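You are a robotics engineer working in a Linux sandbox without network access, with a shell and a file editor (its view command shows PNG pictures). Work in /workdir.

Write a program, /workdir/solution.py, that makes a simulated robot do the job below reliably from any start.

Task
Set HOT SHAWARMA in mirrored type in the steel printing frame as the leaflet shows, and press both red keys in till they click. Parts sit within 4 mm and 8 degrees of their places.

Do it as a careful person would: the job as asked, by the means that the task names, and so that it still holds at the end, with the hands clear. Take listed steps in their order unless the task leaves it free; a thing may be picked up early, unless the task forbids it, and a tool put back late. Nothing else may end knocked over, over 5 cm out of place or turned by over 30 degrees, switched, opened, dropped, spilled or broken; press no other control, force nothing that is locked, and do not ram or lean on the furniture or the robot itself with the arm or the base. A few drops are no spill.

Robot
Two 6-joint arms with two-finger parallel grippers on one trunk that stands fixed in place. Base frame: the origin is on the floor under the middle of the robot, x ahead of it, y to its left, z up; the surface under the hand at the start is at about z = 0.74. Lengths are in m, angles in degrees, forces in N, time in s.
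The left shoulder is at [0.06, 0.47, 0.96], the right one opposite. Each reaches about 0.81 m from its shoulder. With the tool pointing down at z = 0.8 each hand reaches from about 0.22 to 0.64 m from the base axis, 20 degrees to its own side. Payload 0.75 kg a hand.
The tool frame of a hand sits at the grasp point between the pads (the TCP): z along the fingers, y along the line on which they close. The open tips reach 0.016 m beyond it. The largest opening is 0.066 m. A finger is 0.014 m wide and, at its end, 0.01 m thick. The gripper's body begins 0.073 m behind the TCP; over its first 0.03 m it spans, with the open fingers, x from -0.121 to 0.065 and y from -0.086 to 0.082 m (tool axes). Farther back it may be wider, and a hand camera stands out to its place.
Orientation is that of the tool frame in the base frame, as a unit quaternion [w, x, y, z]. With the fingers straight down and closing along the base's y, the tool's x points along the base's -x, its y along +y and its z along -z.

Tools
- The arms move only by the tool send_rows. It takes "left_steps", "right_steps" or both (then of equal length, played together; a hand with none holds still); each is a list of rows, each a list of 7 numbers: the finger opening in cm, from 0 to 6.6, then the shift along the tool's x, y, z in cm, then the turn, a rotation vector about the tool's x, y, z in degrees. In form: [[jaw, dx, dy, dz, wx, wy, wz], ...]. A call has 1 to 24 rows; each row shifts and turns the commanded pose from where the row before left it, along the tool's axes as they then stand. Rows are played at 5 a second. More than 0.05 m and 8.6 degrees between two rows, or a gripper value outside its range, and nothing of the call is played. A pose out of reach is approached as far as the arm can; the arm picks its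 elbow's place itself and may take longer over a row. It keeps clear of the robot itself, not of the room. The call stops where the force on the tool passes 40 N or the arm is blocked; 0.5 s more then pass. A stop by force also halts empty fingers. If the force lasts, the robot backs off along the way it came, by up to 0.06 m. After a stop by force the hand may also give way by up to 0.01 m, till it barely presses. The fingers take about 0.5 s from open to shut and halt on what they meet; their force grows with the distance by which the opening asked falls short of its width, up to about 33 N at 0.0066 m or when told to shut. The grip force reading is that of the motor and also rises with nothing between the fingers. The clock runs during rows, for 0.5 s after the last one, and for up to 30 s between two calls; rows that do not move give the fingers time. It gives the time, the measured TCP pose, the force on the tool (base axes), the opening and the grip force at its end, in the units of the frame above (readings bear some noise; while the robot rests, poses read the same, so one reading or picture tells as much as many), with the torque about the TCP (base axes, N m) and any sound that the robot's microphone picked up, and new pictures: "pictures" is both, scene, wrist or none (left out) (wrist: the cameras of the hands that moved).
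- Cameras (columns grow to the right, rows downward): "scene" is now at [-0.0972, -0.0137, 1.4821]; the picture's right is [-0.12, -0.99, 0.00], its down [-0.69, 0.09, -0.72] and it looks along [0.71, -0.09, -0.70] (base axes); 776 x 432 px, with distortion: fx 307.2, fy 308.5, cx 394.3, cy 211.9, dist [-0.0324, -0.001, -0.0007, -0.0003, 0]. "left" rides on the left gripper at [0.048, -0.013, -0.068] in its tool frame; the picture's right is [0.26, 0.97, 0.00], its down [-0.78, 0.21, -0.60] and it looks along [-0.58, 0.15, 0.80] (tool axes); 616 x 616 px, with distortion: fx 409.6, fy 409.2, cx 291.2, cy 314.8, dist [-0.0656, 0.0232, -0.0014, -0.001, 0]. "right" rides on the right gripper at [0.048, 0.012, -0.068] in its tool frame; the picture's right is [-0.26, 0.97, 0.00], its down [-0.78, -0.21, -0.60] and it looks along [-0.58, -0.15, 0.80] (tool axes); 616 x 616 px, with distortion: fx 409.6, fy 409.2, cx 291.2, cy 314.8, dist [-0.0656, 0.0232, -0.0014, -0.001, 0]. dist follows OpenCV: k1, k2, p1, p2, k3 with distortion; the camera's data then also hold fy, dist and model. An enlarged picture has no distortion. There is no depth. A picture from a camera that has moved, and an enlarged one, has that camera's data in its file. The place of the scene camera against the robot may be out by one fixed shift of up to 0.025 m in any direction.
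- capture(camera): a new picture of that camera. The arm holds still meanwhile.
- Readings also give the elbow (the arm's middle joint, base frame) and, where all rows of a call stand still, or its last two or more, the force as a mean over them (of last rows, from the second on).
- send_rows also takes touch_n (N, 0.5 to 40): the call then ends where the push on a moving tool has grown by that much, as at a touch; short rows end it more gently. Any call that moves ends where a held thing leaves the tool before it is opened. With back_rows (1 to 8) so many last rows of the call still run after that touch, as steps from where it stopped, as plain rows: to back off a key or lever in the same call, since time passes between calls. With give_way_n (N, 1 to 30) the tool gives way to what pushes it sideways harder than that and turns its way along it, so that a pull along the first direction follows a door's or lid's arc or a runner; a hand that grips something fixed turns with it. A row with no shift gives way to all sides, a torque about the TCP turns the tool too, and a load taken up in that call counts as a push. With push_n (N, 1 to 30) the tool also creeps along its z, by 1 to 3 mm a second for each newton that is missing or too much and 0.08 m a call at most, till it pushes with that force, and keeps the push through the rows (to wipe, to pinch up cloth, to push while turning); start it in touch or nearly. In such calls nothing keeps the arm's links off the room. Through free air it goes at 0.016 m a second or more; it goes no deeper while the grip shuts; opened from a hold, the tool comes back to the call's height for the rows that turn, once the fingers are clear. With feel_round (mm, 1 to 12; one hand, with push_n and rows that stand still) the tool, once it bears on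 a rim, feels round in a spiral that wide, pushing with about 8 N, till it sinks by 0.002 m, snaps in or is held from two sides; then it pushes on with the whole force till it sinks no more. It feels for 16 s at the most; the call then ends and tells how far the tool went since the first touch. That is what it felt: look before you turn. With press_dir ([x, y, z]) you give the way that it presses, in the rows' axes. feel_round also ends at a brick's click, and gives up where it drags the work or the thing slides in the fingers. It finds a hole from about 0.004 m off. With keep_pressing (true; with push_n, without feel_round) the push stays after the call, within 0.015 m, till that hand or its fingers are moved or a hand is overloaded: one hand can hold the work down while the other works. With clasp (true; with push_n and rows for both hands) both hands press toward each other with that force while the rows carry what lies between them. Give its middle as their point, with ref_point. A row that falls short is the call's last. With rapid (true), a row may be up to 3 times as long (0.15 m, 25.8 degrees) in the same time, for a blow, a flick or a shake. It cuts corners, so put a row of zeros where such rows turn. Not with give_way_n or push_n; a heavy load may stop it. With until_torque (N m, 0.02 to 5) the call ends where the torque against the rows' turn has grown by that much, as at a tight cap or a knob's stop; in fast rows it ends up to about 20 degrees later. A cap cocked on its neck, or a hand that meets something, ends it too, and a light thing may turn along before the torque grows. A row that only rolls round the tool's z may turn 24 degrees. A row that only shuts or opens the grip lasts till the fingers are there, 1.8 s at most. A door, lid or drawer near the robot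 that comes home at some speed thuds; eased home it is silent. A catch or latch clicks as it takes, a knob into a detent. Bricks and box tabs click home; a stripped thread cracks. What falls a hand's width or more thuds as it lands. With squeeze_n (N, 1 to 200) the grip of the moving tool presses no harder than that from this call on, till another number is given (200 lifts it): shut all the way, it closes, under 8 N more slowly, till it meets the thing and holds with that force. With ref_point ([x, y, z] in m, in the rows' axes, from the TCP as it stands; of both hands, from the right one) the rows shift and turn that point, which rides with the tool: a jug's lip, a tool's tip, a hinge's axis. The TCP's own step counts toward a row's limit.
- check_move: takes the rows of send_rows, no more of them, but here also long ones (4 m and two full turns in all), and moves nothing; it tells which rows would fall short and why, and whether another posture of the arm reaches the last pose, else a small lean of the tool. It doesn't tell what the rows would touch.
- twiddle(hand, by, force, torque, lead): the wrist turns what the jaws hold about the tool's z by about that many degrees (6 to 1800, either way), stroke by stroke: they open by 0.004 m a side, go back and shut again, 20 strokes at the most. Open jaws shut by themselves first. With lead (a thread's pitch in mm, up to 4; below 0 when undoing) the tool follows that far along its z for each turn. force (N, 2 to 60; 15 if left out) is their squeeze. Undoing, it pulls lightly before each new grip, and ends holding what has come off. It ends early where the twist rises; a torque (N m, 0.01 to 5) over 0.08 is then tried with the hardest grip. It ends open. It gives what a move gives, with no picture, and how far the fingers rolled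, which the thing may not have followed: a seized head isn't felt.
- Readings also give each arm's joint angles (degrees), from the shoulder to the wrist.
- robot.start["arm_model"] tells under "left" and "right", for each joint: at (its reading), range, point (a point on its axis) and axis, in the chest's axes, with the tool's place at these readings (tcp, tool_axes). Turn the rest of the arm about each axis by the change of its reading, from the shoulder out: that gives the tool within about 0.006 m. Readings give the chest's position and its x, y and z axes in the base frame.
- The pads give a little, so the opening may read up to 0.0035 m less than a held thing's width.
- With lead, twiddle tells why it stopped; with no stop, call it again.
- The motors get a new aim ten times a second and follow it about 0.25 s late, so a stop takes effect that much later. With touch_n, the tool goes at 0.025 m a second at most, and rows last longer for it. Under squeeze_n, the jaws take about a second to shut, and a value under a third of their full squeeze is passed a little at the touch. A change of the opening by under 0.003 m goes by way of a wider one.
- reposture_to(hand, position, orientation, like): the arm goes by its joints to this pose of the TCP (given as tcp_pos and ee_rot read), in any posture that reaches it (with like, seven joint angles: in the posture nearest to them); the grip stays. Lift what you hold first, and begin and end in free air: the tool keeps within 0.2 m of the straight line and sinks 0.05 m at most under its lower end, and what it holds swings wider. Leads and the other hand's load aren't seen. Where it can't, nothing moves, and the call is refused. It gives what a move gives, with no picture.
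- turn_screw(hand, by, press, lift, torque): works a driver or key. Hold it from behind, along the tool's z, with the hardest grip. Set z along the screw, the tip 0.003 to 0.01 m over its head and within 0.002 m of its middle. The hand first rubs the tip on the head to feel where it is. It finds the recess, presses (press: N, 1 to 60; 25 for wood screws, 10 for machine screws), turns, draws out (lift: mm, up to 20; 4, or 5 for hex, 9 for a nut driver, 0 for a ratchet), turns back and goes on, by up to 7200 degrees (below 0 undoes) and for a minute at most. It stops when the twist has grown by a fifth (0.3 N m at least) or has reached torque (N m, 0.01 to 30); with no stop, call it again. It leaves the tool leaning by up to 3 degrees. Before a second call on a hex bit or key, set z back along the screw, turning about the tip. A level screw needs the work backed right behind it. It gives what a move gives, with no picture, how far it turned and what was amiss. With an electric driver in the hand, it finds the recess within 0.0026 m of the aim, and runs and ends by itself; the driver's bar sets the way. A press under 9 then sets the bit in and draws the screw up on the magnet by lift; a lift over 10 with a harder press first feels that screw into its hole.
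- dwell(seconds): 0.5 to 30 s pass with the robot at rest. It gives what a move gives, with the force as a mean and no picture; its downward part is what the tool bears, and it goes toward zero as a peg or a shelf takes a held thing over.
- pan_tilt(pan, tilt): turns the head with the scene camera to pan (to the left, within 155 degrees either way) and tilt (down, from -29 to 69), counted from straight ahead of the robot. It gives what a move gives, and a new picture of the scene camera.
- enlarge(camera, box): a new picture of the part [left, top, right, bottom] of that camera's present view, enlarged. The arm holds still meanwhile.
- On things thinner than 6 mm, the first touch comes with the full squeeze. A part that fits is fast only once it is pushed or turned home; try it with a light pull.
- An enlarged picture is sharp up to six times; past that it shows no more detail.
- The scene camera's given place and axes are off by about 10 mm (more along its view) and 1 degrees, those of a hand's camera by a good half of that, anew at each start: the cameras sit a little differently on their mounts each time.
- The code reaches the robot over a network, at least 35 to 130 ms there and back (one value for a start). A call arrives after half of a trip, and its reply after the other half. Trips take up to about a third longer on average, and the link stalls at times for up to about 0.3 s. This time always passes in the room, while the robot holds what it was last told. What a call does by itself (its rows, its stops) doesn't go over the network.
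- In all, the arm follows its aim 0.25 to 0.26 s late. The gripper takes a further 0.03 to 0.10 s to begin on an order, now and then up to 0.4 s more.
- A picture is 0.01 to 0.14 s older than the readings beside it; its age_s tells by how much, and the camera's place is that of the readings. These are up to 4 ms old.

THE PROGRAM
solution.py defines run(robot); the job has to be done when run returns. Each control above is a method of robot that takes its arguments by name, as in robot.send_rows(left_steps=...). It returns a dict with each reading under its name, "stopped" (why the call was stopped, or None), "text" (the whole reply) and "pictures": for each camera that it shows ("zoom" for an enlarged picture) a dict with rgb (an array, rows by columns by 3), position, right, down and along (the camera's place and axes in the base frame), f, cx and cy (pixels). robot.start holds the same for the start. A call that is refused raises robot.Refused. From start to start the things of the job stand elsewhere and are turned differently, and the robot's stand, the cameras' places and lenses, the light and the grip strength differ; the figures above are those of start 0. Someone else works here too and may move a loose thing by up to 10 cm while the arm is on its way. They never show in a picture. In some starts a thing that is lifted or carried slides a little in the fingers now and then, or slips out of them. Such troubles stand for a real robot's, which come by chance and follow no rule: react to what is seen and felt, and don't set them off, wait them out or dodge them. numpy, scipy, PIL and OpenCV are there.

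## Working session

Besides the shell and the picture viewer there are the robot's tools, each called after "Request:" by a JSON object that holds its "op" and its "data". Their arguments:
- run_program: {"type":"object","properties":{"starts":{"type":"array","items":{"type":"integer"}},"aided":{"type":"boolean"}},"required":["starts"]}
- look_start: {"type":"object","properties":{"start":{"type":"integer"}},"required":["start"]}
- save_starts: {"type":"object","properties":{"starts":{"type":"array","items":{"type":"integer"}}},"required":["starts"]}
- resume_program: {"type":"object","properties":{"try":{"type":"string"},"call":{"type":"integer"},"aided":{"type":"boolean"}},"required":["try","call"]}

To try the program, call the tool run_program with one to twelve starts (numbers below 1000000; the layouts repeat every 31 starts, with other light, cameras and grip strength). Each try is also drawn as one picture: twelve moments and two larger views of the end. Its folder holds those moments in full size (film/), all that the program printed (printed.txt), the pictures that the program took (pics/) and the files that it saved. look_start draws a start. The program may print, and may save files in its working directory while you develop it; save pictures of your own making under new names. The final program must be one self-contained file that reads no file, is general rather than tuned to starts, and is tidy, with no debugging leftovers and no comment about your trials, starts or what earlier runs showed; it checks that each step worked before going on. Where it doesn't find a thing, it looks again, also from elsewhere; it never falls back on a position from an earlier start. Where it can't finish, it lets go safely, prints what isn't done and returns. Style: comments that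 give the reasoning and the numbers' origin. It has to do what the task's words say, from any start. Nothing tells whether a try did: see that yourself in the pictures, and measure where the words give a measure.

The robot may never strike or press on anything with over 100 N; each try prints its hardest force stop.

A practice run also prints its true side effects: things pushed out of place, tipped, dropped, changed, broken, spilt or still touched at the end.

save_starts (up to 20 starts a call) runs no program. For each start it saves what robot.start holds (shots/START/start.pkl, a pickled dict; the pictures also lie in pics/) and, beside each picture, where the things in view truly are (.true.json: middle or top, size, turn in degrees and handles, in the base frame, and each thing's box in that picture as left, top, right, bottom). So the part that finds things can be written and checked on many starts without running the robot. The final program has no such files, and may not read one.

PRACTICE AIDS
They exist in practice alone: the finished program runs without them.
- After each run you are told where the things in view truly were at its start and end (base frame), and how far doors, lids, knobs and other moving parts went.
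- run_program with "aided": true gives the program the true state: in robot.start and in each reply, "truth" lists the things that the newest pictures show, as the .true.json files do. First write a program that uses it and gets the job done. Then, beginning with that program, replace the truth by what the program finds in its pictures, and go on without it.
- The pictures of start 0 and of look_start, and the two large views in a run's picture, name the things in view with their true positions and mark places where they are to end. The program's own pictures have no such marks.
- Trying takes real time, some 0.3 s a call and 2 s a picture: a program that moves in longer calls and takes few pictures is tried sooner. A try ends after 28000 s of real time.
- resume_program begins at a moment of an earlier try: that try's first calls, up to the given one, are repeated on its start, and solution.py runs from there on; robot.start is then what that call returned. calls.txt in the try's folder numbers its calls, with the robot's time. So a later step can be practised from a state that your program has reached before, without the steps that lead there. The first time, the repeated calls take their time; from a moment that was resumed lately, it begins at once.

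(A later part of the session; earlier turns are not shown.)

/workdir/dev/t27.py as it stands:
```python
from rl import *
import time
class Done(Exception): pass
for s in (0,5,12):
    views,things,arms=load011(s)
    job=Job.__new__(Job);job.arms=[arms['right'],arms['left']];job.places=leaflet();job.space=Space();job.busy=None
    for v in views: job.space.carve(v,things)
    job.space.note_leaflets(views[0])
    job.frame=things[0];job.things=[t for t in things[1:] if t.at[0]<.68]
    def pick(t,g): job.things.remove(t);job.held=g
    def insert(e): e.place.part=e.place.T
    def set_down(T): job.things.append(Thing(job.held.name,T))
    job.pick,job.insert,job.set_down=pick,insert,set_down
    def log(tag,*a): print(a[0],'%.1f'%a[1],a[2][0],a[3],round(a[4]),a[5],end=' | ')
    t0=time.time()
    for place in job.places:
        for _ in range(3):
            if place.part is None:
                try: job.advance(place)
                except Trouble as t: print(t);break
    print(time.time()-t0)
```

```bash
cd /workdir; cat src/e_arm.py src/f_calibrate.py src/g_space.py
```

```text
# ----------------------------------------------------------------------------
# An arm: where it truly is, and how to bring it somewhere in spite of its soft joints
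# ----------------------------------------------------------------------------

DOWN = np.diag([-1.0, 1.0, -1.0])    # the tool's axes with the fingers down, at heading 0
WRIST = 0.2                          # from the wrist's centre to the TCP
STRETCH = 0.601                      # from shoulder to wrist: 5 mm short of a straight elbow
WIDEST = 66 * MM


class Trouble(Exception):
    """A step did not work out, and the robot has to look again before it goes on."""


def hand_pose(position, heading, lean=(0, 0, 0)):
    return pose(turn(lean) @ turn(heading * UP) @ DOWN, position)


def lean_of(T):
    return np.cross(-UP, T[:3, 2]) / np.sinc(np.arccos(np.clip(-T[2, 2], -1, 1)) / np.pi)


def heading_of(T):
    return yaw_of(turn(-lean_of(T)) @ T[:3, :3] @ DOWN)


class Chain:
    """The six joints of an arm, as the robot describes them."""

    def __init__(self, model, chest):
        self.joints = [i for i, axis in enumerate(model["axis"]) if any(axis)]
        self.rest, self.range = (np.array(model[key])[self.joints] * DEG for key in ("at", "range"))
        self.points = apply(chest, np.array(model["point"])[self.joints])
        self.axes = np.array([chest[:3, :3] @ model["axis"][i] / np.linalg.norm(model["axis"][i]) for i in self.joints])
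        self.tool = chest @ pose(Rotation.from_matrix(np.transpose(model["tool_axes"])).as_matrix(), model["tcp"])
        self.shoulder = self.points[1]

    def forward(self, q):
        """The tool's pose, its Jacobian, and gravity's torque on each joint."""
        T, axes, points = np.eye(4), np.zeros((6, 3)), np.zeros((6, 3))
        for j, angle in enumerate(q - self.rest):
            axes[j], points[j] = T[:3, :3] @ self.axes[j], apply(T, self.points[j])
            R = turn(self.axes[j] * angle)
            T = T @ pose(R, self.points[j] - R @ self.points[j])
        T = T @ self.tool
        # Upper arm, forearm and hand are taken as 9 N each, at their middles.
        middles = (points[[1, 2, 4]] + (points[2], points[4], T[:3, 3])) / 2
        levers = (middles - points[:, None]) * (np.array([1, 2, 5]) >= np.arange(6)[:, None])[..., None]
        torque = (axes * np.cross(levers.sum(1), -9 * UP)).sum(1)
        return T, np.c_[np.cross(axes, T[:3, 3] - points), axes].T, torque

    def to_wrist(self, T):
        return T[:3, 3] - WRIST * T[:3, 2] - self.shoulder

    def bearing(self, T):
        """The direction in which the arm points, and the hand's heading against that."""
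        x, y, _ = self.to_wrist(T)
        return np.array([np.arctan2(y, x), wrap(heading_of(T) - np.arctan2(y, x))])

    def inverse(self, T, q=None):
        if q is None:
            q = self.rest.copy()
            q[[0, 5]] += (self.bearing(T) - self.bearing(self.tool)) * np.sign(self.axes[[0, 5], 2])
        for _ in range(15):
            F, J, _ = self.forward(q)
            miss = np.r_[T[:3, 3] - F[:3, 3], turn_of(T[:3, :3] @ F[:3, :3].T)]
            if np.abs(miss).max() < 1e-6:
                break
            q = q + np.clip(np.linalg.solve(J.T @ J + 1e-6 * np.eye(6), J.T @ miss), -0.4, 0.4)
        return q

    def way(self, start, goal, pace):
        """Poses from start to goal, a row apart. The hand turns the way that its wrist can."""
        headings = [self.bearing(T).sum() for T in (start, goal)]
        ends = np.array([np.r_[T[:3, 3], h, lean_of(T)] for T, h in zip((start, goal), headings)])
        change = ends[1] - ends[0]
        count = int(max(np.linalg.norm(change[:3]) / pace, np.linalg.norm(change[3:]) / (7 * DEG))) + 1
        return [hand_pose(p[:3], p[3], p[4:]) for p in np.linspace(*ends, count + 1)[1:]]


class Arm:
    # The unknown errors, by their likely size: the joints' zeros, their bending per N m,
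    # the place of the stand, and the camera's seat on the hand (most along its view).
    DOUBT = np.r_[np.array([1.5, 1.5, 1.5, 3, 3, 3]) * DEG, np.array([0.01, 0.1, 0.15, 0.6, 0.6, 0.01]) * DEG,
                  np.array([6, 6, 3]) * MM, np.array([0.4, 0.4, 0.4]) * DEG,
                  np.array([6, 6, 12]) * MM, np.array([0.6, 0.6, 0.6]) * DEG]
    # Measured lag of each joint behind its aim: droop per N m, and friction, which grows with the load.
    DROOP = 0.12 * DEG
    FRICTION = np.array([0.22, 0.17, 0.15, 0.12, 0.08, 0.22]) * DEG
    FRICTION_PER_NM = np.array([0, 0.066, 0.08, 0, 0, 0]) * DEG
    LEVERS = np.array([0.5, 0.5, 0.35, 0.2, 0.2, 0.05])    # from each joint to the work, roughly

    def __init__(self, robot, side):
        start = robot.start
        self.robot, self.side = robot, side
        self.chain = Chain(start["arm_model"][side], pose(np.transpose(start["chest axes"]), start["chest position"]))
        self.errors = np.zeros(len(self.DOUBT))
        self.lead = np.zeros(6)    # how far each joint's aim is ahead of it, droop aside
        self.opening = WIDEST
        self.note(start)
        self.seat = inv(self.chain.forward(self.q)[0]) @ View(start["pictures"][side]).given

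    def note(self, reply):
        """Takes in a reply. The joint readings are rounded, so the tool's pose is used to refine them."""
        w, x, y, z = reply[self.side + "_ee_rot"]
        q = np.array(reply[self.side + "_joint angles"])[self.chain.joints] * DEG
        T, J, _ = self.chain.forward(q)
        miss = np.r_[reply[self.side + "_tcp_pos"] - T[:3, 3], turn_of(Rotation.from_quat((x, y, z, w)).as_matrix() @ T[:3, :3].T)]
        weighted = J.T @ np.linalg.inv(spread(0.1, 0.07))
        self.q = q + np.linalg.solve(weighted @ J + np.eye(6) / (0.035 * DEG) ** 2, weighted @ miss)
        self.width, self.force = reply[self.side + "_width"], np.array(reply[self.side + "_ft_force"])

    def true(self, q, errors=None):
        """The tool's true pose at these joint readings."""
        errors = self.errors if errors is None else errors
        bent = q + errors[:6] + errors[6:12] * self.chain.forward(q)[2]
        return shift(*self.chain.shoulder) @ from_twist(errors[12:18]) @ shift(*-self.chain.shoulder) @ self.chain.forward(bent)[0]

    @property
    def tool(self):
        return self.true(self.q)

    def mount(self, errors=None):
        """The camera's pose in the tool's axes."""
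        return self.seat @ from_twist((self.errors if errors is None else errors)[18:])

    def camera(self, view, errors=None):
        return self.true(view.q, errors) @ self.mount(errors)

    def joints_for(self, T, q=None):
        """The joint readings at which the tool is truly at T."""
        q = self.q if q is None else q
        for _ in range(3):
            q = self.chain.inverse(self.chain.forward(q)[0] @ inv(self.true(q)) @ T, q)
        return q

    def look(self):
        view = View(self.robot.capture(camera=self.side)["pictures"][self.side])
        view.owner, view.q = self, self.chain.inverse(view.given @ inv(self.seat), self.q)
        view.T = self.camera(view)
        self.hide_fingers(view, inv(self.mount()))
        return view

    def hide_fingers(self, view, tool):
        view.hidden[:] = 0
        for side in (-1, 1):
            view.cover(view.hidden, apply(tool, finger_outline(side, self.width, 0.07)), 4)

    def send(self, rows, **options):
        reply = self.robot.send_rows(**{self.side + "_steps": np.array(rows).tolist()}, **options)
        self.note(reply)
        return reply

    def friction(self, q):
        return self.FRICTION + self.FRICTION_PER_NM * np.abs(self.chain.forward(q)[2])

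    def aim(self, q, lead):
        """The commanded pose that holds the joints at q."""
        return self.chain.forward(q + lead - self.DROOP * self.chain.forward(q)[2])[0]

    def follow(self, poses, touching=False, rest=0, **options):
        """Takes the tool through true poses. Each joint's aim leads it by its friction, the way
        it has to turn; without that a small move would leave some joints stuck and swing the
        hand sideways. In free air a joint that falls short is aimed anew from where it is;
        when `touching`, the shortfall is the push on the work, and is kept in mind."""
        while True:
            q, lead = self.q, np.clip(self.lead, -self.friction(self.q), self.friction(self.q))
            aim, rows, sent = self.aim(self.q, self.lead), [], 0
            for T in poses:
                goal = self.joints_for(T, q)
                ahead = np.where(np.abs(goal - q) * self.LEVERS > 0.25 * MM, np.sign(goal - q) * self.friction(goal), lead)
                step = twist_of(inv(aim) @ self.aim(goal, ahead))
                parts = int(max(np.linalg.norm(step[:3]) / 0.049, np.linalg.norm(step[3:]) / (8.5 * DEG))) + 1
                if len(rows) + parts + rest > 24 and rows:
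                    break
                rows += [np.r_[self.opening * 100, turn(-step[3:] * k / parts) @ step[:3] * 100 / parts, step[3:] / DEG / parts]
                         for k in range(parts)]
                q, lead, aim, sent = goal, ahead, self.aim(goal, ahead), sent + 1
            poses, before = poses[sent:], self.q
            reply = self.send(rows + [np.r_[self.opening * 100, np.zeros(6)]] * (0 if poses else rest), **options)
            self.lead = lead + q - self.q
            if reply["stopped"]:
                self.lead = self.DROOP * self.chain.forward(self.q)[2]    # the aim is now the measured pose
                raise Trouble(reply["stopped"])
            if not touching:
                dragged = (self.q - before) * np.sign(lead) > 0.08 * DEG
                self.lead = np.clip(np.where(dragged, lead, self.lead), -self.friction(q), self.friction(q))
            if not poses:
                return reply

    def go(self, *goals, pace=0.04, **options):
        poses = [self.tool]
        for goal in goals:
            if np.abs(goal - poses[-1]).max() > 1e-6:
                poses += self.chain.way(poses[-1], goal, pace)
        return self.follow(poses[1:] or poses, **options)

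    def grip(self, opening, **options):
        self.opening = opening
        return self.send([[opening * 100, 0, 0, 0, 0, 0, 0]], **options)

    def miss(self, goal, point=TIP):
        return apply(self.tool, point) - apply(goal, point)


class Head:
    """The scene camera. Its errors are a twist: up to 25 mm of shift, 10 mm more, and a degree."""
    DOUBT = np.r_[np.array([15, 15, 20]) * MM, np.array([0.8, 0.8, 0.8]) * DEG]

    def __init__(self, robot):
        self.robot, self.errors = robot, np.zeros(6)
        # At this tilt the whole table lies in the middle of the picture.
        self.whole = View(robot.pan_tilt(pan=0, tilt=52)["pictures"]["scene"])

    def camera(self, view, errors=None):
        return view.given @ from_twist(self.errors if errors is None else errors)

    def look(self, low, high):
        """An enlarged picture of the table between two corners."""
        self.whole.T = self.camera(self.whole)
        pixels = np.clip(self.whole.pixels(box_corners((*low, TABLE), (*high, TABLE + FACE))), 0, self.whole.size - 1)
        box = [int(v) for v in (*pixels.min(0), *pixels.max(0))]
        view = View(self.robot.enlarge(camera="scene", box=box)["pictures"]["zoom"])
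        view.owner, view.T = self, self.camera(view)
        return view


# ----------------------------------------------------------------------------
# Calibration. The readings are off by degrees and the slots leave 0.6 mm, so the
# errors of both arms and of the scene camera are worked out from pictures of the parts.
# ----------------------------------------------------------------------------

def adjust(views):
    """Least squares over all sightings for the cameras' errors and the things' places on the table.
    view.sightings maps a thing, or None for the hand's own fingers, to its Fit."""
    owners = list(dict.fromkeys(view.owner for view in views))
    things = list(dict.fromkeys(thing for view in views for thing in view.sightings if thing))
    flat = np.eye(6)[:, [0, 1, 5]]
    # Each picture may be off by itself too, by what the model of the arm leaves out.
    doubts = ([owner.DOUBT for owner in owners] + [np.array([0.05, 0.05, 0.3])] * len(things)
              + [np.sqrt(np.diag(spread(0.25, 0.05)))] * len(views))
    ends = np.cumsum([len(d) for d in doubts])
    part = {key: slice(end - len(d), end) for key, d, end in zip(owners + things + views, doubts, ends)}
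    prior, x = np.concatenate(doubts) ** -2, np.zeros(ends[-1])
    for owner in owners:
        x[part[owner]] = owner.errors
    starts = {thing: thing.T for thing in things}
    for tolerance in (1e4, 1e3, 100, 20, 10):
        H, g = np.diag(prior), -prior * x
        for view in views:
            owner = view.owner
            T = owner.camera(view)
            slope = np.array([twist_of(inv(T) @ owner.camera(view, owner.errors + 1e-5 * e))
                              for e in np.eye(len(owner.errors))]).T / 1e-5
            view.T = T @ from_twist(x[part[view]])
            for thing, fit in view.sightings.items():
                seen = inv(view.T) @ thing.T if thing else inv(owner.mount())
                J = np.zeros((6, len(x)))
                if thing:
                    J[:, part[thing]], J[:, part[view]] = flat, -adjoint(inv(seen))
                    J[:, part[owner]] = J[:, part[view]] @ slope
                else:
                    J[:, part[owner]][:, -6:] = -adjoint(inv(seen))
                miss = twist_of(inv(seen) @ fit.free)
                # A wrong fit, or a thing that has been moved, loses its say step by step.
                fit.misfit = miss @ fit.weight @ miss
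                weighted = J.T @ fit.weight / (1 + fit.misfit / tolerance)
                H, g = H + weighted @ J, g + weighted @ miss
        x += np.linalg.solve(H, g)
        for owner in owners:
            owner.errors = x[part[owner]].copy()
        for thing in things:
            thing.T = starts[thing] @ from_twist(flat @ x[part[thing]])


def fit_fingers(arm, view):
    """The tool's pose in the camera's axes: first the shift that puts the most contrast
    across the fingers' outline, then the fit."""
    edges, tool = finger_edges(arm.width), inv(arm.mount())
    light = np.log(cv2.GaussianBlur(view.light, (0, 0), 3))
    moves = np.array(list(itertools.product(range(-16, 17), range(-16, 17), range(-26, 27, 2)))) * MM
    contrast = 0
    for side in (-1, 1):
        points = apply(tool, edges[::4, :3] + side * 1.5 * MM * edges[::4, 6:9])
        pixels = np.int32(np.clip(view.project(points + moves[:, None]), 0, view.size - 1))
        contrast = contrast - side * light[pixels[..., 1], pixels[..., 0]].mean(1)
    return Fit(view, lambda eye: edges, shift(*moves[contrast.argmax()]) @ tool, spread(3, 0.5), 10, 0 * view.hidden)


def facing_like(name, T, other):
    """T, turned round if the part looks the same both ways and that brings it nearer the other pose."""
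    return T @ spin(z=np.pi) if name in SAME_BOTH_WAYS and T[:3, 0] @ other[:3, 0] < 0 else T


def sight(view, things, slip):
    """Fits every thing that should be in the picture, if it is within `slip` of its place."""
    sightings = {}
    for thing in things:
        seen = inv(view.T) @ thing.T
        near = view.owner.__class__ is Head or 0.04 < seen[2, 3] < 0.3
        if near and view.inside(view.project(apply(seen, corners(thing.name)))).sum() >= (2 if thing.name in ("frame", "bar") else 6):
            fit = fit_part(view, thing.name, seen, spread(slip / MM, 2), np.clip(slip * view.f[0] / seen[2, 3], 4, 16))
            if fit.good(0.45 if thing.name == "frame" else 0.65):
                sightings[thing] = fit
    return sightings


def add_hand_view(views, view, things):
    """Brings one more picture of a hand's camera into the calibration."""
    fingers = fit_fingers(view.owner, view)
    own = {None: fingers} if fingers.good(0.75) else {}
    if own:
        view.owner.hide_fingers(view, fingers.T)
    # The letters are told apart by their faces, so they are recognised however far off the readings are.
    view.sightings = dict(own)
    for found in find_type(view, view.T[:2, 3] - 0.2, view.T[:2, 3] + 0.2, spread([0, 0, 10], [4, 4, 0])):
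        known = min(things, key=lambda t: np.linalg.norm(t.at - found.at) + (t.name != found.name))
        T = facing_like(found.name, found.T, known.T)
        if (known.name == found.name and found.score > 0.65 and np.linalg.norm(known.at - found.at) < 0.07
                and abs(wrap(yaw_of(T) - yaw_of(known.T))) < 15 * DEG):
            view.sightings[known] = fit_part(view, known.name, inv(view.T) @ T, spread(3, 3), 4)
    views.append(view)
    adjust(views)
    view.sightings = {**own, **view.sightings, **sight(view, things, 3 * MM)}
    adjust(views)


# ----------------------------------------------------------------------------
# Free space
# ----------------------------------------------------------------------------

FIELD = np.array([(0.19, -0.46), (0.74, 0.40)])    # the part of the table that the hands can work on
STAND_X, STAND_TOP = 0.17, 0.832    # front edge and top of the plate that carries the arms


@functools.cache
def hand_points(opening):
    """Points on the fingers, and on the underside of the gripper's body and camera (tool's axes)."""
    fingers = [TIP + (x, side * (opening / 2 + y), -back)
               for back, half, thick in np.array([(0, 5, 8), (6, 7, 10), (14, 9, 10), (24, 12, 12), (40, 17, 18), (60, 23, 32)]) * MM
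               for side in (-1, 1) for x in np.linspace(-half, half, 4) for y in np.linspace(0, thick, 3)]
    body = [*itertools.product(np.linspace(-0.121, 0.065, 14), np.linspace(-0.086, 0.086, 13), (-0.073, -0.1)),
            *itertools.product((0.055, 0.07), np.linspace(-0.036, 0.036, 7), (-0.055,))]
    return np.array(fingers), np.array(body)


class Space:
    """How high things stand on the table. Clutter of unknown shape is taken to fill all room,
    up to 48 mm, through which no camera has yet seen bare table."""

    def __init__(self):
        self.grid = Grid(FIELD[0] - 0.15, FIELD[1] + 0.15, 2.5 * MM)
        self.levels = np.arange(1, 9) * 6 * MM
        self.points = np.float32([self.grid.points(TABLE + z - 3 * MM) for z in self.levels])
        self.solid = np.ones(self.points.shape[:3], bool)
        self.tall = np.zeros(self.solid.shape[1:], bool)

    def footprint(self, thing, margin):
        mask = np.zeros(self.tall.shape, np.uint8)
        cells = self.grid.cells(apply(thing.T, corners(thing.name, margin)))
        return cv2.fillConvexPoly(mask, cv2.convexHull(np.int32(np.round(cells * 16))), 1, shift=4) > 0

    def carve(self, view, things):
        """Clears the room in front of bare table, and in front of and round the known parts."""
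        depth = np.where(cv2.erode(np.uint8(view.table), np.ones((3, 3))), np.inf, 0)
        for thing in things:
            seen = apply(inv(view.T) @ thing.T, corners(thing.name, 1.5 * MM))
            if seen[:, 2].min() > 0.02:
                covered = view.cover(np.zeros_like(view.hidden), seen, 2) > 0
                depth[covered] = np.maximum(depth[covered], seen[:, 2].mean() + (0.1 if thing.name in ("frame", "bar") else 0.005))
            self.solid[:, self.footprint(thing, 4 * MM)] = False
        depth[view.hidden > 0] = 0
        seen = apply(inv(view.T), self.points[self.solid])
        pixels = view.project(seen)
        ok = view.inside(pixels) & (seen[:, 2] > 0.02)
        ok[ok] = seen[ok, 2] < depth[np.int32(pixels[ok, 1] + 0.5), np.int32(pixels[ok, 0] + 0.5)]
        self.solid[self.solid] = ~ok

    def note_leaflets(self, view):
        """Large white sheets at the back stand upright, so the hands must keep off them at any height."""
        paper = np.uint8(view.plan(view.white, self.grid, TABLE) > 0.5) * (self.grid.xs > 0.52)
        paper = cv2.morphologyEx(paper, cv2.MORPH_CLOSE, np.ones((7, 7)))
        paper = cv2.morphologyEx(paper, cv2.MORPH_OPEN, np.ones((25, 3)))
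        self.tall |= np.maximum.accumulate(paper, axis=1) > 0


class Relief:
    """The table's height map with these things on it."""

    def __init__(self, space, things):
        self.grid, self.grown = space.grid, {}
        top = np.float32(np.cumprod(space.solid, 0).sum(0) * 6 * MM)
        self.top = cv2.morphologyEx(top, cv2.MORPH_OPEN, np.ones((3, 3))) + np.float32(TABLE)
        x, y = np.meshgrid(self.grid.xs, self.grid.ys)
        self.top[x < STAND_X] = STAND_TOP
        self.top[np.hypot(x - 0.06, np.abs(y) - 0.47) < 0.12] = 0.92    # the arms' own feet
        for thing in things:
            where = space.footprint(thing, 0)
            self.top[where] = np.maximum(self.top[where], apply(thing.T, corners(thing.name))[:, 2].max())
        outside, inside = (cv2.distanceTransform(np.uint8(m), cv2.DIST_L2, 3) for m in (~space.tall, space.tall))
        self.leaflets = (np.minimum(outside, 100) - inside) * self.grid.cell

    def read(self, image, points):
        cells = np.int32(np.clip(self.grid.cells(points) + 0.5, 0, np.array(image.shape[::-1]) - 1))
        return image[cells[..., 1], cells[..., 0]]

    def headroom(self, points, margin):
        """The least height of the points over anything within `margin` to their sides."""
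        size = 2 * round(margin / self.grid.cell) + 1
        if size not in self.grown:
            self.grown[size] = cv2.dilate(self.top, cv2.getStructuringElement(cv2.MORPH_ELLIPSE, (size, size)))
        return (points[..., 2] - self.read(self.grown[size], points)).min(-1)

    def leeway(self, points):
        """The least distance of the points from a leaflet."""
        return self.read(self.leaflets, points).min(-1)
```

```bash
cd /workdir; cat src/h_plan.py src/i_job.py
```

```text
# ----------------------------------------------------------------------------
# Choosing an arm, a grasp and a way. Costs are 0 for what is easy and infinite for
# what cannot be done; setting a part down to grip it anew costs 8.
# ----------------------------------------------------------------------------

class Place:
    """Where a part belongs, in the frame's axes, and the place before it in its line."""

    def __init__(self, name, T, before=None):
        self.name, self.T, self.before = name, T, before
        self.part = None    # once it is filled: the part's pose as last seen, in the frame's axes

    def gap(self):
        """How far the part stands short of being packed against the closed end."""
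        return self.T[0, 3] - self.part[0, 3]


def leaflet():
    """The places in the leaflet's order. Lines are filled from the end without the red marks."""
    lines = []
    for y, names in ((LINE_Y, ["spit", *"HOT", "spit", "key"]), (-LINE_Y, [*"SHAWARMA", "key"])):
        line, x = [], BED_HALF[0]
        for name in names:
            # Both spits turn their thick end to the word between them.
            yaw = np.pi if name == "spit" and not line else 0.0
            line.append(Place(name, shift(x - SIZE[name][0] / 2, y, BED) @ spin(z=yaw), line[-1] if line else None))
            x -= SIZE[name][0]
        lines.append(line)
    return [Place("bar", shift(z=BED)), *lines[0][:-1], *lines[1][:-1], lines[0][-1], lines[1][-1]]


class Grasp:
    """A pinch from above, with the hand turned by `quarter` right angles against the part: even
    ones take it across the line, as the frame demands. Leaning the fingers outwards gains reach."""

    def __init__(self, arm, name, quarter, tilt, height):
        self.arm, self.name, self.quarter, self.tilt = arm, name, quarter, tilt
        self.width = SIZE[name][1 - quarter % 2]
        self.opening = min(self.width + 12 * MM, WIDEST)
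        self.cost = (tilt / (20 * DEG)) ** 2
        # A leaning finger's pad lies behind its tip, and the tip's lower corner under its middle.
        tip = (3 * MM * np.tan(tilt), 0, height + 5 * MM * abs(np.sin(tilt)))
        self.tool = spin(z=quarter * np.pi / 2) @ hand_pose(tip, 0, (0, -tilt, 0)) @ shift(*-TIP)    # in the part's axes

    @classmethod
    def all(cls, arms, name, quarters):
        # At 10 mm a block sinks almost to the bed before the fingertips meet the rim.
        height = 2.5 * MM if name == "bar" else 10 * MM
        return [cls(arm, name, quarter, tilt * DEG, height) for arm in arms for quarter in quarters for tilt in range(-15, 46, 5)]

    def load(self):
        return apply(inv(self.tool), box_corners(*corners(self.name)[[0, -1]], 9 if self.name == "bar" else 3))


class Entry:
    """How a held part goes into a slot with less play than the arm has scatter. It is rolled so that
    one edge hangs lower; that edge dips into the slot, well clear of its walls, and is brought
    sideways against one of them; there the part rights itself and goes down. Nothing slides under
    load, for the soft arm would stick. The bar is also pitched, to find one notch before the other.

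    Steps are (x, y, z) of the part's underside from its place in mm, x towards the end that it is
    to touch and y towards its low side, then the shares of the full roll and pitch."""

    def __init__(self, place, grasp, yaw, side):
        self.place, self.grasp, self.side = place, grasp, side
        self.facing = pose(place.T[:3, :3]) @ spin(z=yaw)
        bar = place.name == "bar"
        self.end = -np.sign((self.facing @ grasp.tool)[0, 0]) if bar else 1    # of the bar, the end in view
        self.roll, self.pitch = (15 * DEG, 2 * DEG) if bar else (11 * DEG, 0)
        # Pushing against the loose bar widens the slot.
        self.cost = 3.0 * (side * place.T[1, 3] > 0)

    def tool(self, frame, x, y, z, rolled=0, pitched=0):
        return (frame @ shift(*self.place.T[:3, 3]) @ shift(self.end * x * MM, self.side * y * MM, z * MM)
                @ spin(x=-self.side * self.roll * rolled) @ spin(y=self.end * self.pitch * pitched) @ self.facing @ self.grasp.tool)

    def where(self, frame):
        part = inv(frame) @ self.grasp.arm.tool @ inv(self.grasp.tool)
        return (part[:3, 3] - self.place.T[:3, 3]) * (self.end, self.side, 1) / MM


def strain(arm, T):
    """How awkward a pose of the tool is for the arm."""
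    stretch = np.linalg.norm(arm.chain.to_wrist(T))
    twist = abs(arm.chain.bearing(T)[1]) if 0.2 < stretch < STRETCH else np.inf
    if twist > 160 * DEG:
        return np.inf
    return (max(stretch - 0.54, 0) / 0.035) ** 2 + (max(twist - 135 * DEG, 0) / (20 * DEG)) ** 2


def crowding(relief, T, opening=None):
    """How near the hand comes to other things; the fingers count if their opening is given."""
    fingers, body = (apply(T, points) for points in hand_points(opening or 0.0))
    cost = np.interp(relief.leeway(body), (0, 5 * MM, 20 * MM), (np.inf, 6, 0))
    tests = [(body, 5, 1, np.inf), (body, 10, 5, 5), (body, 20, 12, 1)]
    tests += [(fingers, 0, 0, np.inf), (fingers, 2.5, 0, 12), (fingers, 5, 0, 3)] if opening else []
    return cost + sum(price for points, margin, over, price in tests if relief.headroom(points, margin * MM) < over * MM)


def picks(arms, thing, relief, quarters):
    """The grasps that can take a thing from where it is, with their costs."""
    costs = {g: g.cost + strain(g.arm, thing.T @ g.tool) for g in Grasp.all(arms, thing.name, quarters)}
    costs = {g: cost + crowding(relief, thing.T @ g.tool, g.opening) for g, cost in costs.items() if cost < np.inf}
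    return {g: cost for g, cost in costs.items() if cost < np.inf}


def best_entry(grasp, place, frame, relief):
    best = (np.inf, None)
    for yaw, side in itertools.product((0, np.pi) if place.name in SAME_BOTH_WAYS else (0,), (-1, 1)):
        entry = Entry(place, grasp, yaw, side)
        poses = [entry.tool(frame, -4, -4, 12, 1), entry.tool(frame, 2, 2, 3)]
        cost = entry.cost + 2 * max(strain(grasp.arm, T) for T in poses)
        if cost < best[0]:
            best = min(best, (cost + max(crowding(relief, T) for T in poses), entry), key=lambda o: o[0])
    return best


def best_rest(firsts, seconds, near, relief):
    """Where on the bare table one of the first grasps can leave a part for one of the second.
    Both are given with their costs; the answer is the cost, the first grasp and the part's pose."""
    def few(costs):
        kinds = {}
        for grasp in sorted(costs, key=costs.get):
            kinds.setdefault((grasp.arm, grasp.quarter), (costs[grasp], grasp))
        return list(kinds.values())

    firsts, seconds = few(firsts), few(seconds)
    spots = Grid((0.25, -0.33), (0.56, 0.3), 0.02).points(TABLE + MM).reshape(-1, 3)
    spots = spots[relief.headroom(spots[:, None], 22 * MM) > 0]
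    options = []
    for spot, yaw in itertools.product(spots[::len(spots) // 70 + 1], np.arange(0, 360, 30) * DEG):
        T = on_table(*spot[:2], yaw)
        (a, first), (b, second) = (min(((cost + strain(g.arm, T @ g.tool), g) for cost, g in grasps), key=lambda o: o[0], default=(np.inf, None))
                                   for grasps in (firsts, seconds))
        options.append((a + b + 6 * np.linalg.norm(spot - near), first, second, T))
    best = (np.inf, None, None)
    for cost, first, second, T in sorted(options, key=lambda o: o[0]):
        if cost < best[0] and relief.headroom(apply(T @ first.tool, first.load()) + MM * UP, 10 * MM) > 0:
            cost += sum(crowding(relief, T @ g.tool, g.opening) for g in (first, second))
            best = min(best, (cost, first, T), key=lambda o: o[0])
    return best


def route(arm, goal, relief, load):
    """Poses from where the tool is to the goal, high enough for hand and load to clear everything
    by 12 mm. Near a leaflet the hand may have to draw back before it turns."""
    start = arm.tool
    hand = np.vstack([*hand_points(max(arm.opening, round(arm.width, 2))), *load])
    best = (np.inf, None)
    for back in (0, 0.05, 0.1, 0.16):
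        stops = [start] + [shift(x=-np.clip(T[0, 3] - 0.38, 0, back)) @ T for T in (start, goal)] + [goal]
        poses = [start] + [T for a, b in zip(stops, stops[1:]) for T in arm.chain.way(a, b, 0.015)]
        points = np.array([apply(T, hand) for T in poses])
        lift, leeway = np.clip(12 * MM - relief.headroom(points, 10 * MM).min(), 0, 0.15), relief.leeway(points)
        cost = lift + 0.1 * back + 20 * max(0, min(leeway[0], leeway[-1], 0.02) - leeway.min() - 3 * MM)
        if cost < best[0]:
            best = (cost, [shift(z=lift) @ T for T in stops] + [goal])
    return best[1]


# ----------------------------------------------------------------------------
# The job
# ----------------------------------------------------------------------------

def flat(T):
    return on_table(T[0, 3], T[1, 3], yaw_of(T))


def fit_near(view, name, starts, doubt, hidden=None, face=False):
    """Fits a part that is expected at the first of these poses, or else at one of the others, give or
    take `doubt`. The pose found includes what is left of the camera's error at this posture,
    which is just what the next short move has to allow for."""
    best = None
    for T in starts:
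        seen = inv(view.T) @ T
        carry = adjoint(inv(seen))
        reach = np.clip(1.2 * np.sqrt(doubt[0, 0]) * view.f[0] / max(seen[2, 3], 0.1), 4, 16)
        fit = fit_part(view, name, seen, doubt + carry @ spread(1, 0.3) @ carry.T, reach, hidden, face)
        if best is None or fit.good(best.share):
            best = fit
        if best.good(0.8):
            break
    return view.T @ best.T, best


def around(T, step):
    return [T @ shift(x * step, y * step) for x, y in itertools.product((0, 1, -1), repeat=2)]


def covering(view, things):
    """The pixels that the fingers and these things hide."""
    hidden = view.hidden.copy()
    for thing in things:
        seen = apply(inv(view.T) @ thing.T, corners(thing.name, 1 * MM))
        if seen[:, 2].min() > 0.01:
            view.cover(hidden, seen)
    return hidden


class Job:
    def __init__(self, robot):
        self.robot = robot
        self.arms = [Arm(robot, side) for side in ("right", "left")]
        self.places, self.things, self.frame, self.space = leaflet(), [], None, Space()
        self.busy = None    # the arm that is out over the table
        self.held = None    # its grasp, while it holds a part

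    # ---- knowing what is where

    def set_parts(self, frame=None):
        frame = self.frame.T if frame is None else frame
        return [Thing(place.name, frame @ place.part) for place in self.places if place.part is not None]

    def everything(self):
        return [self.frame, *self.things, *self.set_parts()] if self.frame else []

    def relief(self, without=None):
        return Relief(self.space, [thing for thing in self.everything() if thing is not without])

    def is_loose(self, thing):
        """Tells a part on the table from one in the frame, or from its picture on the leaflet."""
        return not (self.space.footprint(thing, 0) & (self.space.tall | self.space.footprint(self.frame, -3 * MM))).any()

    def survey(self):
        """Looks over the table with the scene camera: once whole, then enlarged in four parts."""
        self.clear()
        slack = spread([0, 0, 3], [0.5, 0.5, 0])
        views = [self.head.look(*FIELD)]
        self.space.note_leaflets(views[0])
        self.frame = find_frame(views[0], *FIELD)
        for slip in (3, 1.5):
            self.frame.T = flat(fit_near(views[0], "frame", [self.frame.T], spread([slip, slip, 0], [0, 0, slip / 2]),
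                                         covering(views[0], self.set_parts()))[0])
        found = find_plain(views[0], "bar", *FIELD, slack)
        (x0, y0), (x1, y1) = FIELD
        for xs, ys in itertools.product(((x0, 0.46), (0.40, x1)), ((y0, 0.03), (-0.07, y1))):
            views.append(self.head.look(*zip(xs, ys)))
            found += find_type(views[-1], *FIELD, slack) + find_plain(views[-1], "key", *FIELD, slack)
        self.things = [Thing(thing.name, flat(thing.T), thing.score) for thing in without_doubles(found) if self.is_loose(thing)]
        for view in views:
            self.space.carve(view, self.everything())
        log("survey", self.frame.at / MM, "".join(sorted(t.name[0] for t in self.things)))
        return views

    def calibrate(self, views):
        """Each hand looks at the blocks in postures as unlike each other as those of the work."""
        for view in views:
            view.sightings = sight(view, self.things, 4 * MM)
        adjust(views)
        relief = self.relief()
        for arm in self.arms:
            shoulder, side = arm.chain.shoulder, np.sign(arm.chain.shoulder[1])
            blocks = np.array([t.at for t in self.things if t.name in TYPE])
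            blocks = blocks[np.argsort(np.linalg.norm(blocks - shoulder, axis=1))[:11]]
            middle, far, own, across = blocks.mean(0), *(blocks[np.argmax(blocks[:, :2] @ d)] for d in ((1, 0), (0, side), (0, -side)))
            for at, twist, tilt in ((middle, 0, 0), (middle, 70, 15), (far, -30, 25), (own, -110, 0), (own, 20, 0),
                                    (middle, 130, 0), (across, 20, 30), (middle, -140, 5)):
                bearing = np.arctan2(*(at - shoulder)[1::-1])
                out, heading = np.array([np.cos(bearing), np.sin(bearing), 0]), bearing + twist * DEG * side
                T = hand_pose((at[0] - 0.03 * np.cos(heading), at[1] - 0.03 * np.sin(heading), TABLE + 0.11),
                              heading, np.cross(out, UP) * tilt * DEG)
                for _ in range(30):
                    if strain(arm, T) > 2 or relief.leeway(apply(T, hand_points(WIDEST)[1])) < 0.035:
                        T = shift(*-0.01 * out) @ T
                self.travel(arm, T)
                add_hand_view(views, arm.look(), self.things)
        # What was measured with the scene camera's errors still unknown is measured again.
        self.clear()
        self.space = Space()
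        self.survey()
        for view in views:
            self.space.carve(view, self.everything())

    # ---- moving about

    def travel(self, arm, goal):
        if self.busy is not arm:
            self.clear()
        self.busy = arm
        arm.go(*route(arm, goal, self.relief(), [self.held.load()] if self.held else []))

    def clear(self):
        """Takes the working hand up and out to its own side, where it hides nothing."""
        arm = self.busy
        if arm:
            arm.go(shift(z=max(0, TABLE + 0.14 - arm.tool[2, 3])) @ arm.tool)
            arm.opening = 0 if self.held else WIDEST
            self.travel(arm, hand_pose((0.3, 0.52 * np.sign(arm.chain.shoulder[1]), 1.02), 0))
            self.busy = None

    def settle(self, arm, goal, within):
        """Repeats a move in free air till the fingertips are near enough, and tells if they are."""
        for _ in range(3):
            if np.linalg.norm(arm.miss(goal)) > within:
                arm.go(goal)
        return np.linalg.norm(arm.miss(goal)) < 2 * within

    # ---- handling

    def pick(self, thing, grasp):
        arm = grasp.arm
        arm.opening = grasp.opening
        self.travel(arm, shift(z=0.04) @ thing.T @ grasp.tool)
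        view = arm.look()
        T, fit = fit_near(view, thing.name, around(thing.T, 4 * MM), spread([3, 3, 0], [0, 0, 3]))
        log("pick", view, thing.name, T, fit, thing.T)
        if not fit.good(0.65):
            raise Trouble(f"the {thing.name} is not where it was")
        thing.T, goal = flat(T), T @ grasp.tool
        arm.go(shift(z=0.02) @ goal, pace=0.015)
        self.settle(arm, shift(z=0.02) @ goal, 2.5 * MM)
        arm.go(goal, pace=0.008)
        if not self.settle(arm, goal, 1.5 * MM):
            raise Trouble(f"the fingers do not get down beside the {thing.name}")
        arm.grip(0)
        if abs(arm.width - grasp.width + 1 * MM) > 2.5 * MM:
            raise Trouble(f"the fingers did not close squarely on the {thing.name}")
        self.things.remove(thing)
        self.held = grasp
        arm.go(shift(z=0.035) @ arm.tool, pace=0.015)

    def look_holding(self):
        """A picture, and how the part sits in the fingers: the pads fix it sideways, but it may slide or swing."""
        grasp, arm = self.held, self.held.arm
        view, carry = arm.look(), adjoint(grasp.tool)
        doubt = carry @ spread([2.5, 0.5, 2.5], [1, 3, 1]) @ carry.T
        fits = []
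        for slid, swung in itertools.product((0, 2, -2, 4, -4, 6, -6, 9), (0, 5, -5)):
            # Slides along the line of sight hardly show, so the guesses lie across it.
            moved = shift(0.85 * slid * MM, 0, 0.5 * slid * MM) @ shift(*TIP) @ spin(y=swung * DEG) @ shift(*-TIP)
            fits.append(fit_part(view, grasp.name, inv(arm.mount()) @ moved @ inv(grasp.tool), doubt, 8))
            if fits[-1].good(0.8):
                break
        fit = max(fits, key=lambda fit: fit.share)
        log("held", view, grasp.name, view.T @ fit.T, fit, view.T @ inv(arm.mount()) @ inv(grasp.tool))
        if fit.good():
            grasp.tool = inv(arm.mount() @ fit.T)
        view.hidden = covering(view, [Thing(grasp.name, view.T @ inv(grasp.tool @ arm.mount()))])
        return view

    def release(self):
        arm = self.held.arm
        arm.go(arm.tool)
        arm.grip(self.held.width + 7 * MM)
        self.held = None
        arm.go(shift(z=0.03) @ arm.tool, pace=0.01)

    def set_down(self, T):
        grasp, arm = self.held, self.held.arm
        self.travel(arm, shift(z=0.035) @ T @ grasp.tool)
        self.look_holding()
        arm.go(shift(z=8 * MM) @ T @ grasp.tool, pace=0.015)
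        arm.go(shift(z=-1 * MM) @ T @ grasp.tool, pace=0.004, touching=True)
        if arm.miss(T @ grasp.tool)[2] > 5 * MM:
            raise Trouble(f"the {grasp.name} does not get down to the table")
        self.things.append(Thing(grasp.name, flat(arm.tool @ inv(grasp.tool))))
        self.release()

    def frame_pose(self, view):
        T = self.frame.T
        for slip in (2.5, 1):
            T, fit = fit_near(view, "frame", [T], spread([slip, slip, 0], [0, 0, slip / 3]), covering(view, self.set_parts(T)))
        log("frame", view, "frame", T, fit, self.frame.T)
        if fit.count > 30 and fit.share < 0.4:
            raise Trouble("the frame is not where it was")
        self.frame.T = flat(T)
        return T

    def insert(self, entry):
        place, arm = entry.place, self.held.arm
        x = -4 - (max(place.before.gap() / MM, 0) if place.before else 0)
        if place.name == "bar":
            free = (x, -4, 20, 1, 1)
            steps = [(x, -4, 15, 1, 1), (3, -4, 14.5, 1, 1), (2.5, -4, 11.5, 1), (2, 3, 11.5, 1), (1, 2.5, 7, 0.4), (0, 0.5, 1, 0)]
        elif place.name == "key":
            # Its slot is short as well, so it goes down along the last block.
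            free = (x, -4, 18, 1)
            steps = [(2, -4, 17, 1), (2, -4, 12, 1), (2, 3, 12, 1), (1.5, 2.5, 8, 0.4), (0.5, 1, 3, 0)]
        else:
            free = (x, -4, 19, 1)
            steps = [(x, -4, 12, 1), (x, 3, 12, 1), (x, 2.5, 8, 0.4), (x, 1, 4, 0), (3, 0.5, 3.5, 0)]
        for _ in range(3):
            self.travel(arm, entry.tool(self.frame.T, x, -4, 32, 1, 1))
            frame = self.frame_pose(self.look_holding())
            arm.go(entry.tool(frame, *free), pace=0.008)
            self.settle(arm, entry.tool(frame, *free), 1.8 * MM)
            trace = [entry.where(frame)]
            for step in steps:
                reply = arm.go(entry.tool(frame, *step), pace=0.003, touching=True)
                trace.append(entry.where(frame))
                log("", reply)
                if entry.where(frame)[2] > step[2] + 3:
                    break
            log("steps", *trace)
            if entry.where(frame)[2] < 7.5:
                break
            log("stuck", arm.look())
            arm.go(shift(z=0.025) @ arm.tool, pace=0.008)
        else:
            raise Trouble(f"the {place.name} does not go into its place")
        part = shift(place.T[0, 3] + entry.end * entry.where(frame)[0] * MM, *place.T[1:3, 3]) @ entry.facing
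        self.release()
        self.check_place(arm.look(), place, part)

    def check_place(self, view, place, part):
        place.part = part
        frame = self.frame_pose(view)
        starts = [frame @ shift(x * MM) @ part for x in (0, -2, 2, -5, -8)]
        T, fit = fit_near(view, place.name, starts, spread([2, 0.7, 1.5], 1.5), face=True)
        log("placed", view, place.name, T, fit, frame @ shift(*place.T[:3, 3]) @ pose(part[:3, :3]))
        if fit.good(0.55) and place.name != "bar":
            place.part = shift((inv(frame) @ T)[0, 3] - part[0, 3]) @ part

    def press(self, place):
        top = self.frame.T @ shift(-1.5 * MM, 0, SIZE["key"][2]) @ shift(*place.part[:3, 3])
        relief, options = self.relief(), []
        for arm, quarter, tilt in itertools.product(self.arms, (0, 2), range(0, 21, 5)):
            T = top @ spin(z=quarter * np.pi / 2) @ hand_pose((0, 0, 0), 0, (0, -tilt * DEG, 0)) @ shift(*-TIP)
            options.append((strain(arm, T) + crowding(relief, T) + (tilt / 10) ** 2 + 0.3 * (arm is not self.busy), arm, T))
        _, arm, T = min(options, key=lambda o: o[0])
        arm.opening = 10 * MM
        self.travel(arm, shift(z=0.02) @ T)
        arm.go(shift(z=8 * MM) @ T)
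        self.settle(arm, shift(z=8 * MM) @ T, 1.2 * MM)
        for z in (2, -2, -6, -10, -15, -20, -25, -30):
            reply = arm.go(shift(z=z * MM) @ T, touching=True, pace=0.003)
            log("press", z, arm.miss(T) / MM, arm.force, reply)
            if "click" in reply["text"] or arm.force[2] > 30:
                break
        arm.go(shift(z=0.03) @ T)
        self.check_place(arm.look(), place, place.part)

    # ---- deciding

    def advance(self, place):
        """One move towards filling a place: straight into it, or to a spot where the part can be gripped better."""
        things = [thing for thing in self.things if thing.name == place.name]
        if not things:
            raise Trouble(f"no {place.name} is to be seen")
        relief, options = self.relief(), []
        entries = {(g.arm, g.quarter, g.tilt): (*best_entry(g, place, self.frame.T, relief), g)
                   for g in Grasp.all(self.arms, place.name, (0, 2))}
        for thing in things:
            for g, cost in picks(self.arms, thing, self.relief(thing), (0, 2)).items():
                more, entry, same = entries[g.arm, g.quarter, g.tilt]
                options.append((cost + more + 0.3 * (g.arm is not self.busy), thing, same, entry))
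        for thing in things if min([o[0] for o in options], default=np.inf) > 9 else ():
            relief = self.relief(thing)
            firsts = picks(self.arms, thing, relief, (0, 2) if place.name == "bar" else range(4))
            cost, grasp, T = best_rest(firsts, {g: more + g.cost for more, _, g in entries.values()}, thing.at, relief)
            options.append((cost + 8, thing, grasp, T))
        cost, thing, grasp, goal = min(options, key=lambda o: o[0])
        if cost == np.inf:
            raise Trouble(f"no hand can take the {place.name}")
        log("plan", place.name, cost, grasp.arm.side, grasp.quarter, grasp.tilt / DEG, goal.cost if isinstance(goal, Entry) else goal[:2, 3] / MM)
        self.pick(thing, grasp)
        if isinstance(goal, Entry):
            self.insert(goal)
        else:
            self.set_down(goal)

    def recover(self):
        """After a trouble: hands clear and a fresh look; a part that is still held is set down."""
        arm = self.busy
        if self.held and arm.width < self.held.width - 4 * MM:
            self.held = None
        if arm and not self.held:
            arm.grip(min(max(arm.width + 7 * MM, arm.opening), WIDEST))
            arm.go(shift(z=0.03) @ arm.tool)
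            log("after trouble", arm.look())
        self.survey()
        if self.held:
            self.set_down(best_rest({self.held: 0}, {self.held: 0}, self.frame.at, self.relief())[2])

    def fill(self, place):
        for _ in range(5):
            try:
                self.advance(place)
            except Trouble as trouble:
                log("TROUBLE", str(trouble), self.busy and self.busy.tool[:3, 3] / MM)
                self.recover()
            if place.part is not None:
                return True

    def prepare(self):
        for self.busy in self.arms:
            self.clear()
        self.head = Head(self.robot)
        self.calibrate(self.survey())
```

View /workdir/start0/pics/000_scene.png

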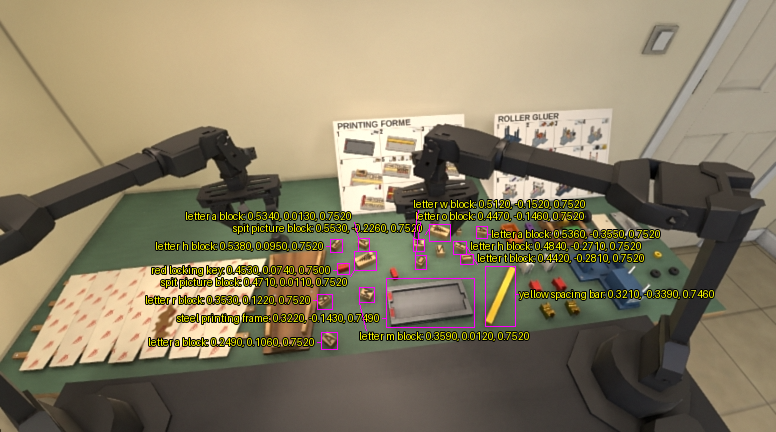

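```bash
cd /workdir/dev; sed -i 's/^    def log(tag,\*a): print/    def log(tag,*a): print/; s/^    t0=time.time()/    Job.advance.__globals__["log"]=log;t0=time.time()/' t27.py; timeout 550 python3 t27.py
```

```text
bar 0.3 r 2 0 0.0 | spit 0.9 r 2 -5 0.0 | H 0.3 r 0 0 0.0 | O 0.3 r 0 0 0.0 | T 0.3 r 2 0 0.0 | spit 2.7 l 0 30 0.0 | S 11.3 r 1 -15 [ 530. -230.] | S 0.3 r 2 0 0.0 | H 10.7 l 3 15 [290.  10.] | H 0.3 r 0 0 0.0 | A 0.4 r 0 0 0.0 | W 0.4 r 2 5 0.0 | A 2.3 r 0 -15 0.0 | no hand can take the R
M 0.9 r 2 0 0.0 | A 3.1 l 0 30 0.0 | key 0.3 r 2 0 0.0 | key 1.3 l 0 20 0.0 | 6.805707693099976
bar 1.1 r 0 15 0.0 | spit 0.7 l 2 5 0.0 | H 4.8 r 0 0 0.0 | O 0.3 l 2 0 0.0 | T 0.3 l 0 0 0.0 | spit 8.7 r 2 35 0.0 | S 0.3 r 0 0 0.0 | H 13.5 l 1 -15 [490. 230.] | H 0.4 l 0 5 0.0 | A 0.8 r 2 5 0.0 | W 2.0 r 0 -10 0.0 | A 6.7 l 2 25 0.0 | R 8.2 r 2 10 3.0 | M 0.3 l 0 0 0.0 | A 8.2 l 1 0 [430. 290.] | A 0.3 l 0 0 0.0 | key 0.5 l 0 -5 0.0 | key 1.9 l 2 20 0.0 | 6.443148612976074
bar 1.1 r 0 -15 0.0 | spit 0.3 l 0 0 0.0 | H 19.3 r 1 0 [ 510. -170.] | H 2.7 r 2 25 0.0 | O 0.3 l 2 0 0.0 | T 9.9 r 2 10 3.0 | spit 0.8 r 2 -10 0.0 | S 7.0 r 2 35 0.0 | no hand can take the H
A 0.8 l 2 10 0.0 | W 16.9 r 3 40 [290. -70.] | W 2.0 l 2 -5 0.0 | A 5.8 r 0 35 0.0 | R 0.4 l 2 5 0.0 | M 0.5 l 2 5 0.0 | A 8.6 l 2 40 0.0 | key 10.8 l 3 -15 [290. 250.] | key 1.2 l 0 15 0.0 | key 15.9 l 3 0 [510. 230.] | key 1.0 l 0 15 0.0 | 9.856205463409424
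```

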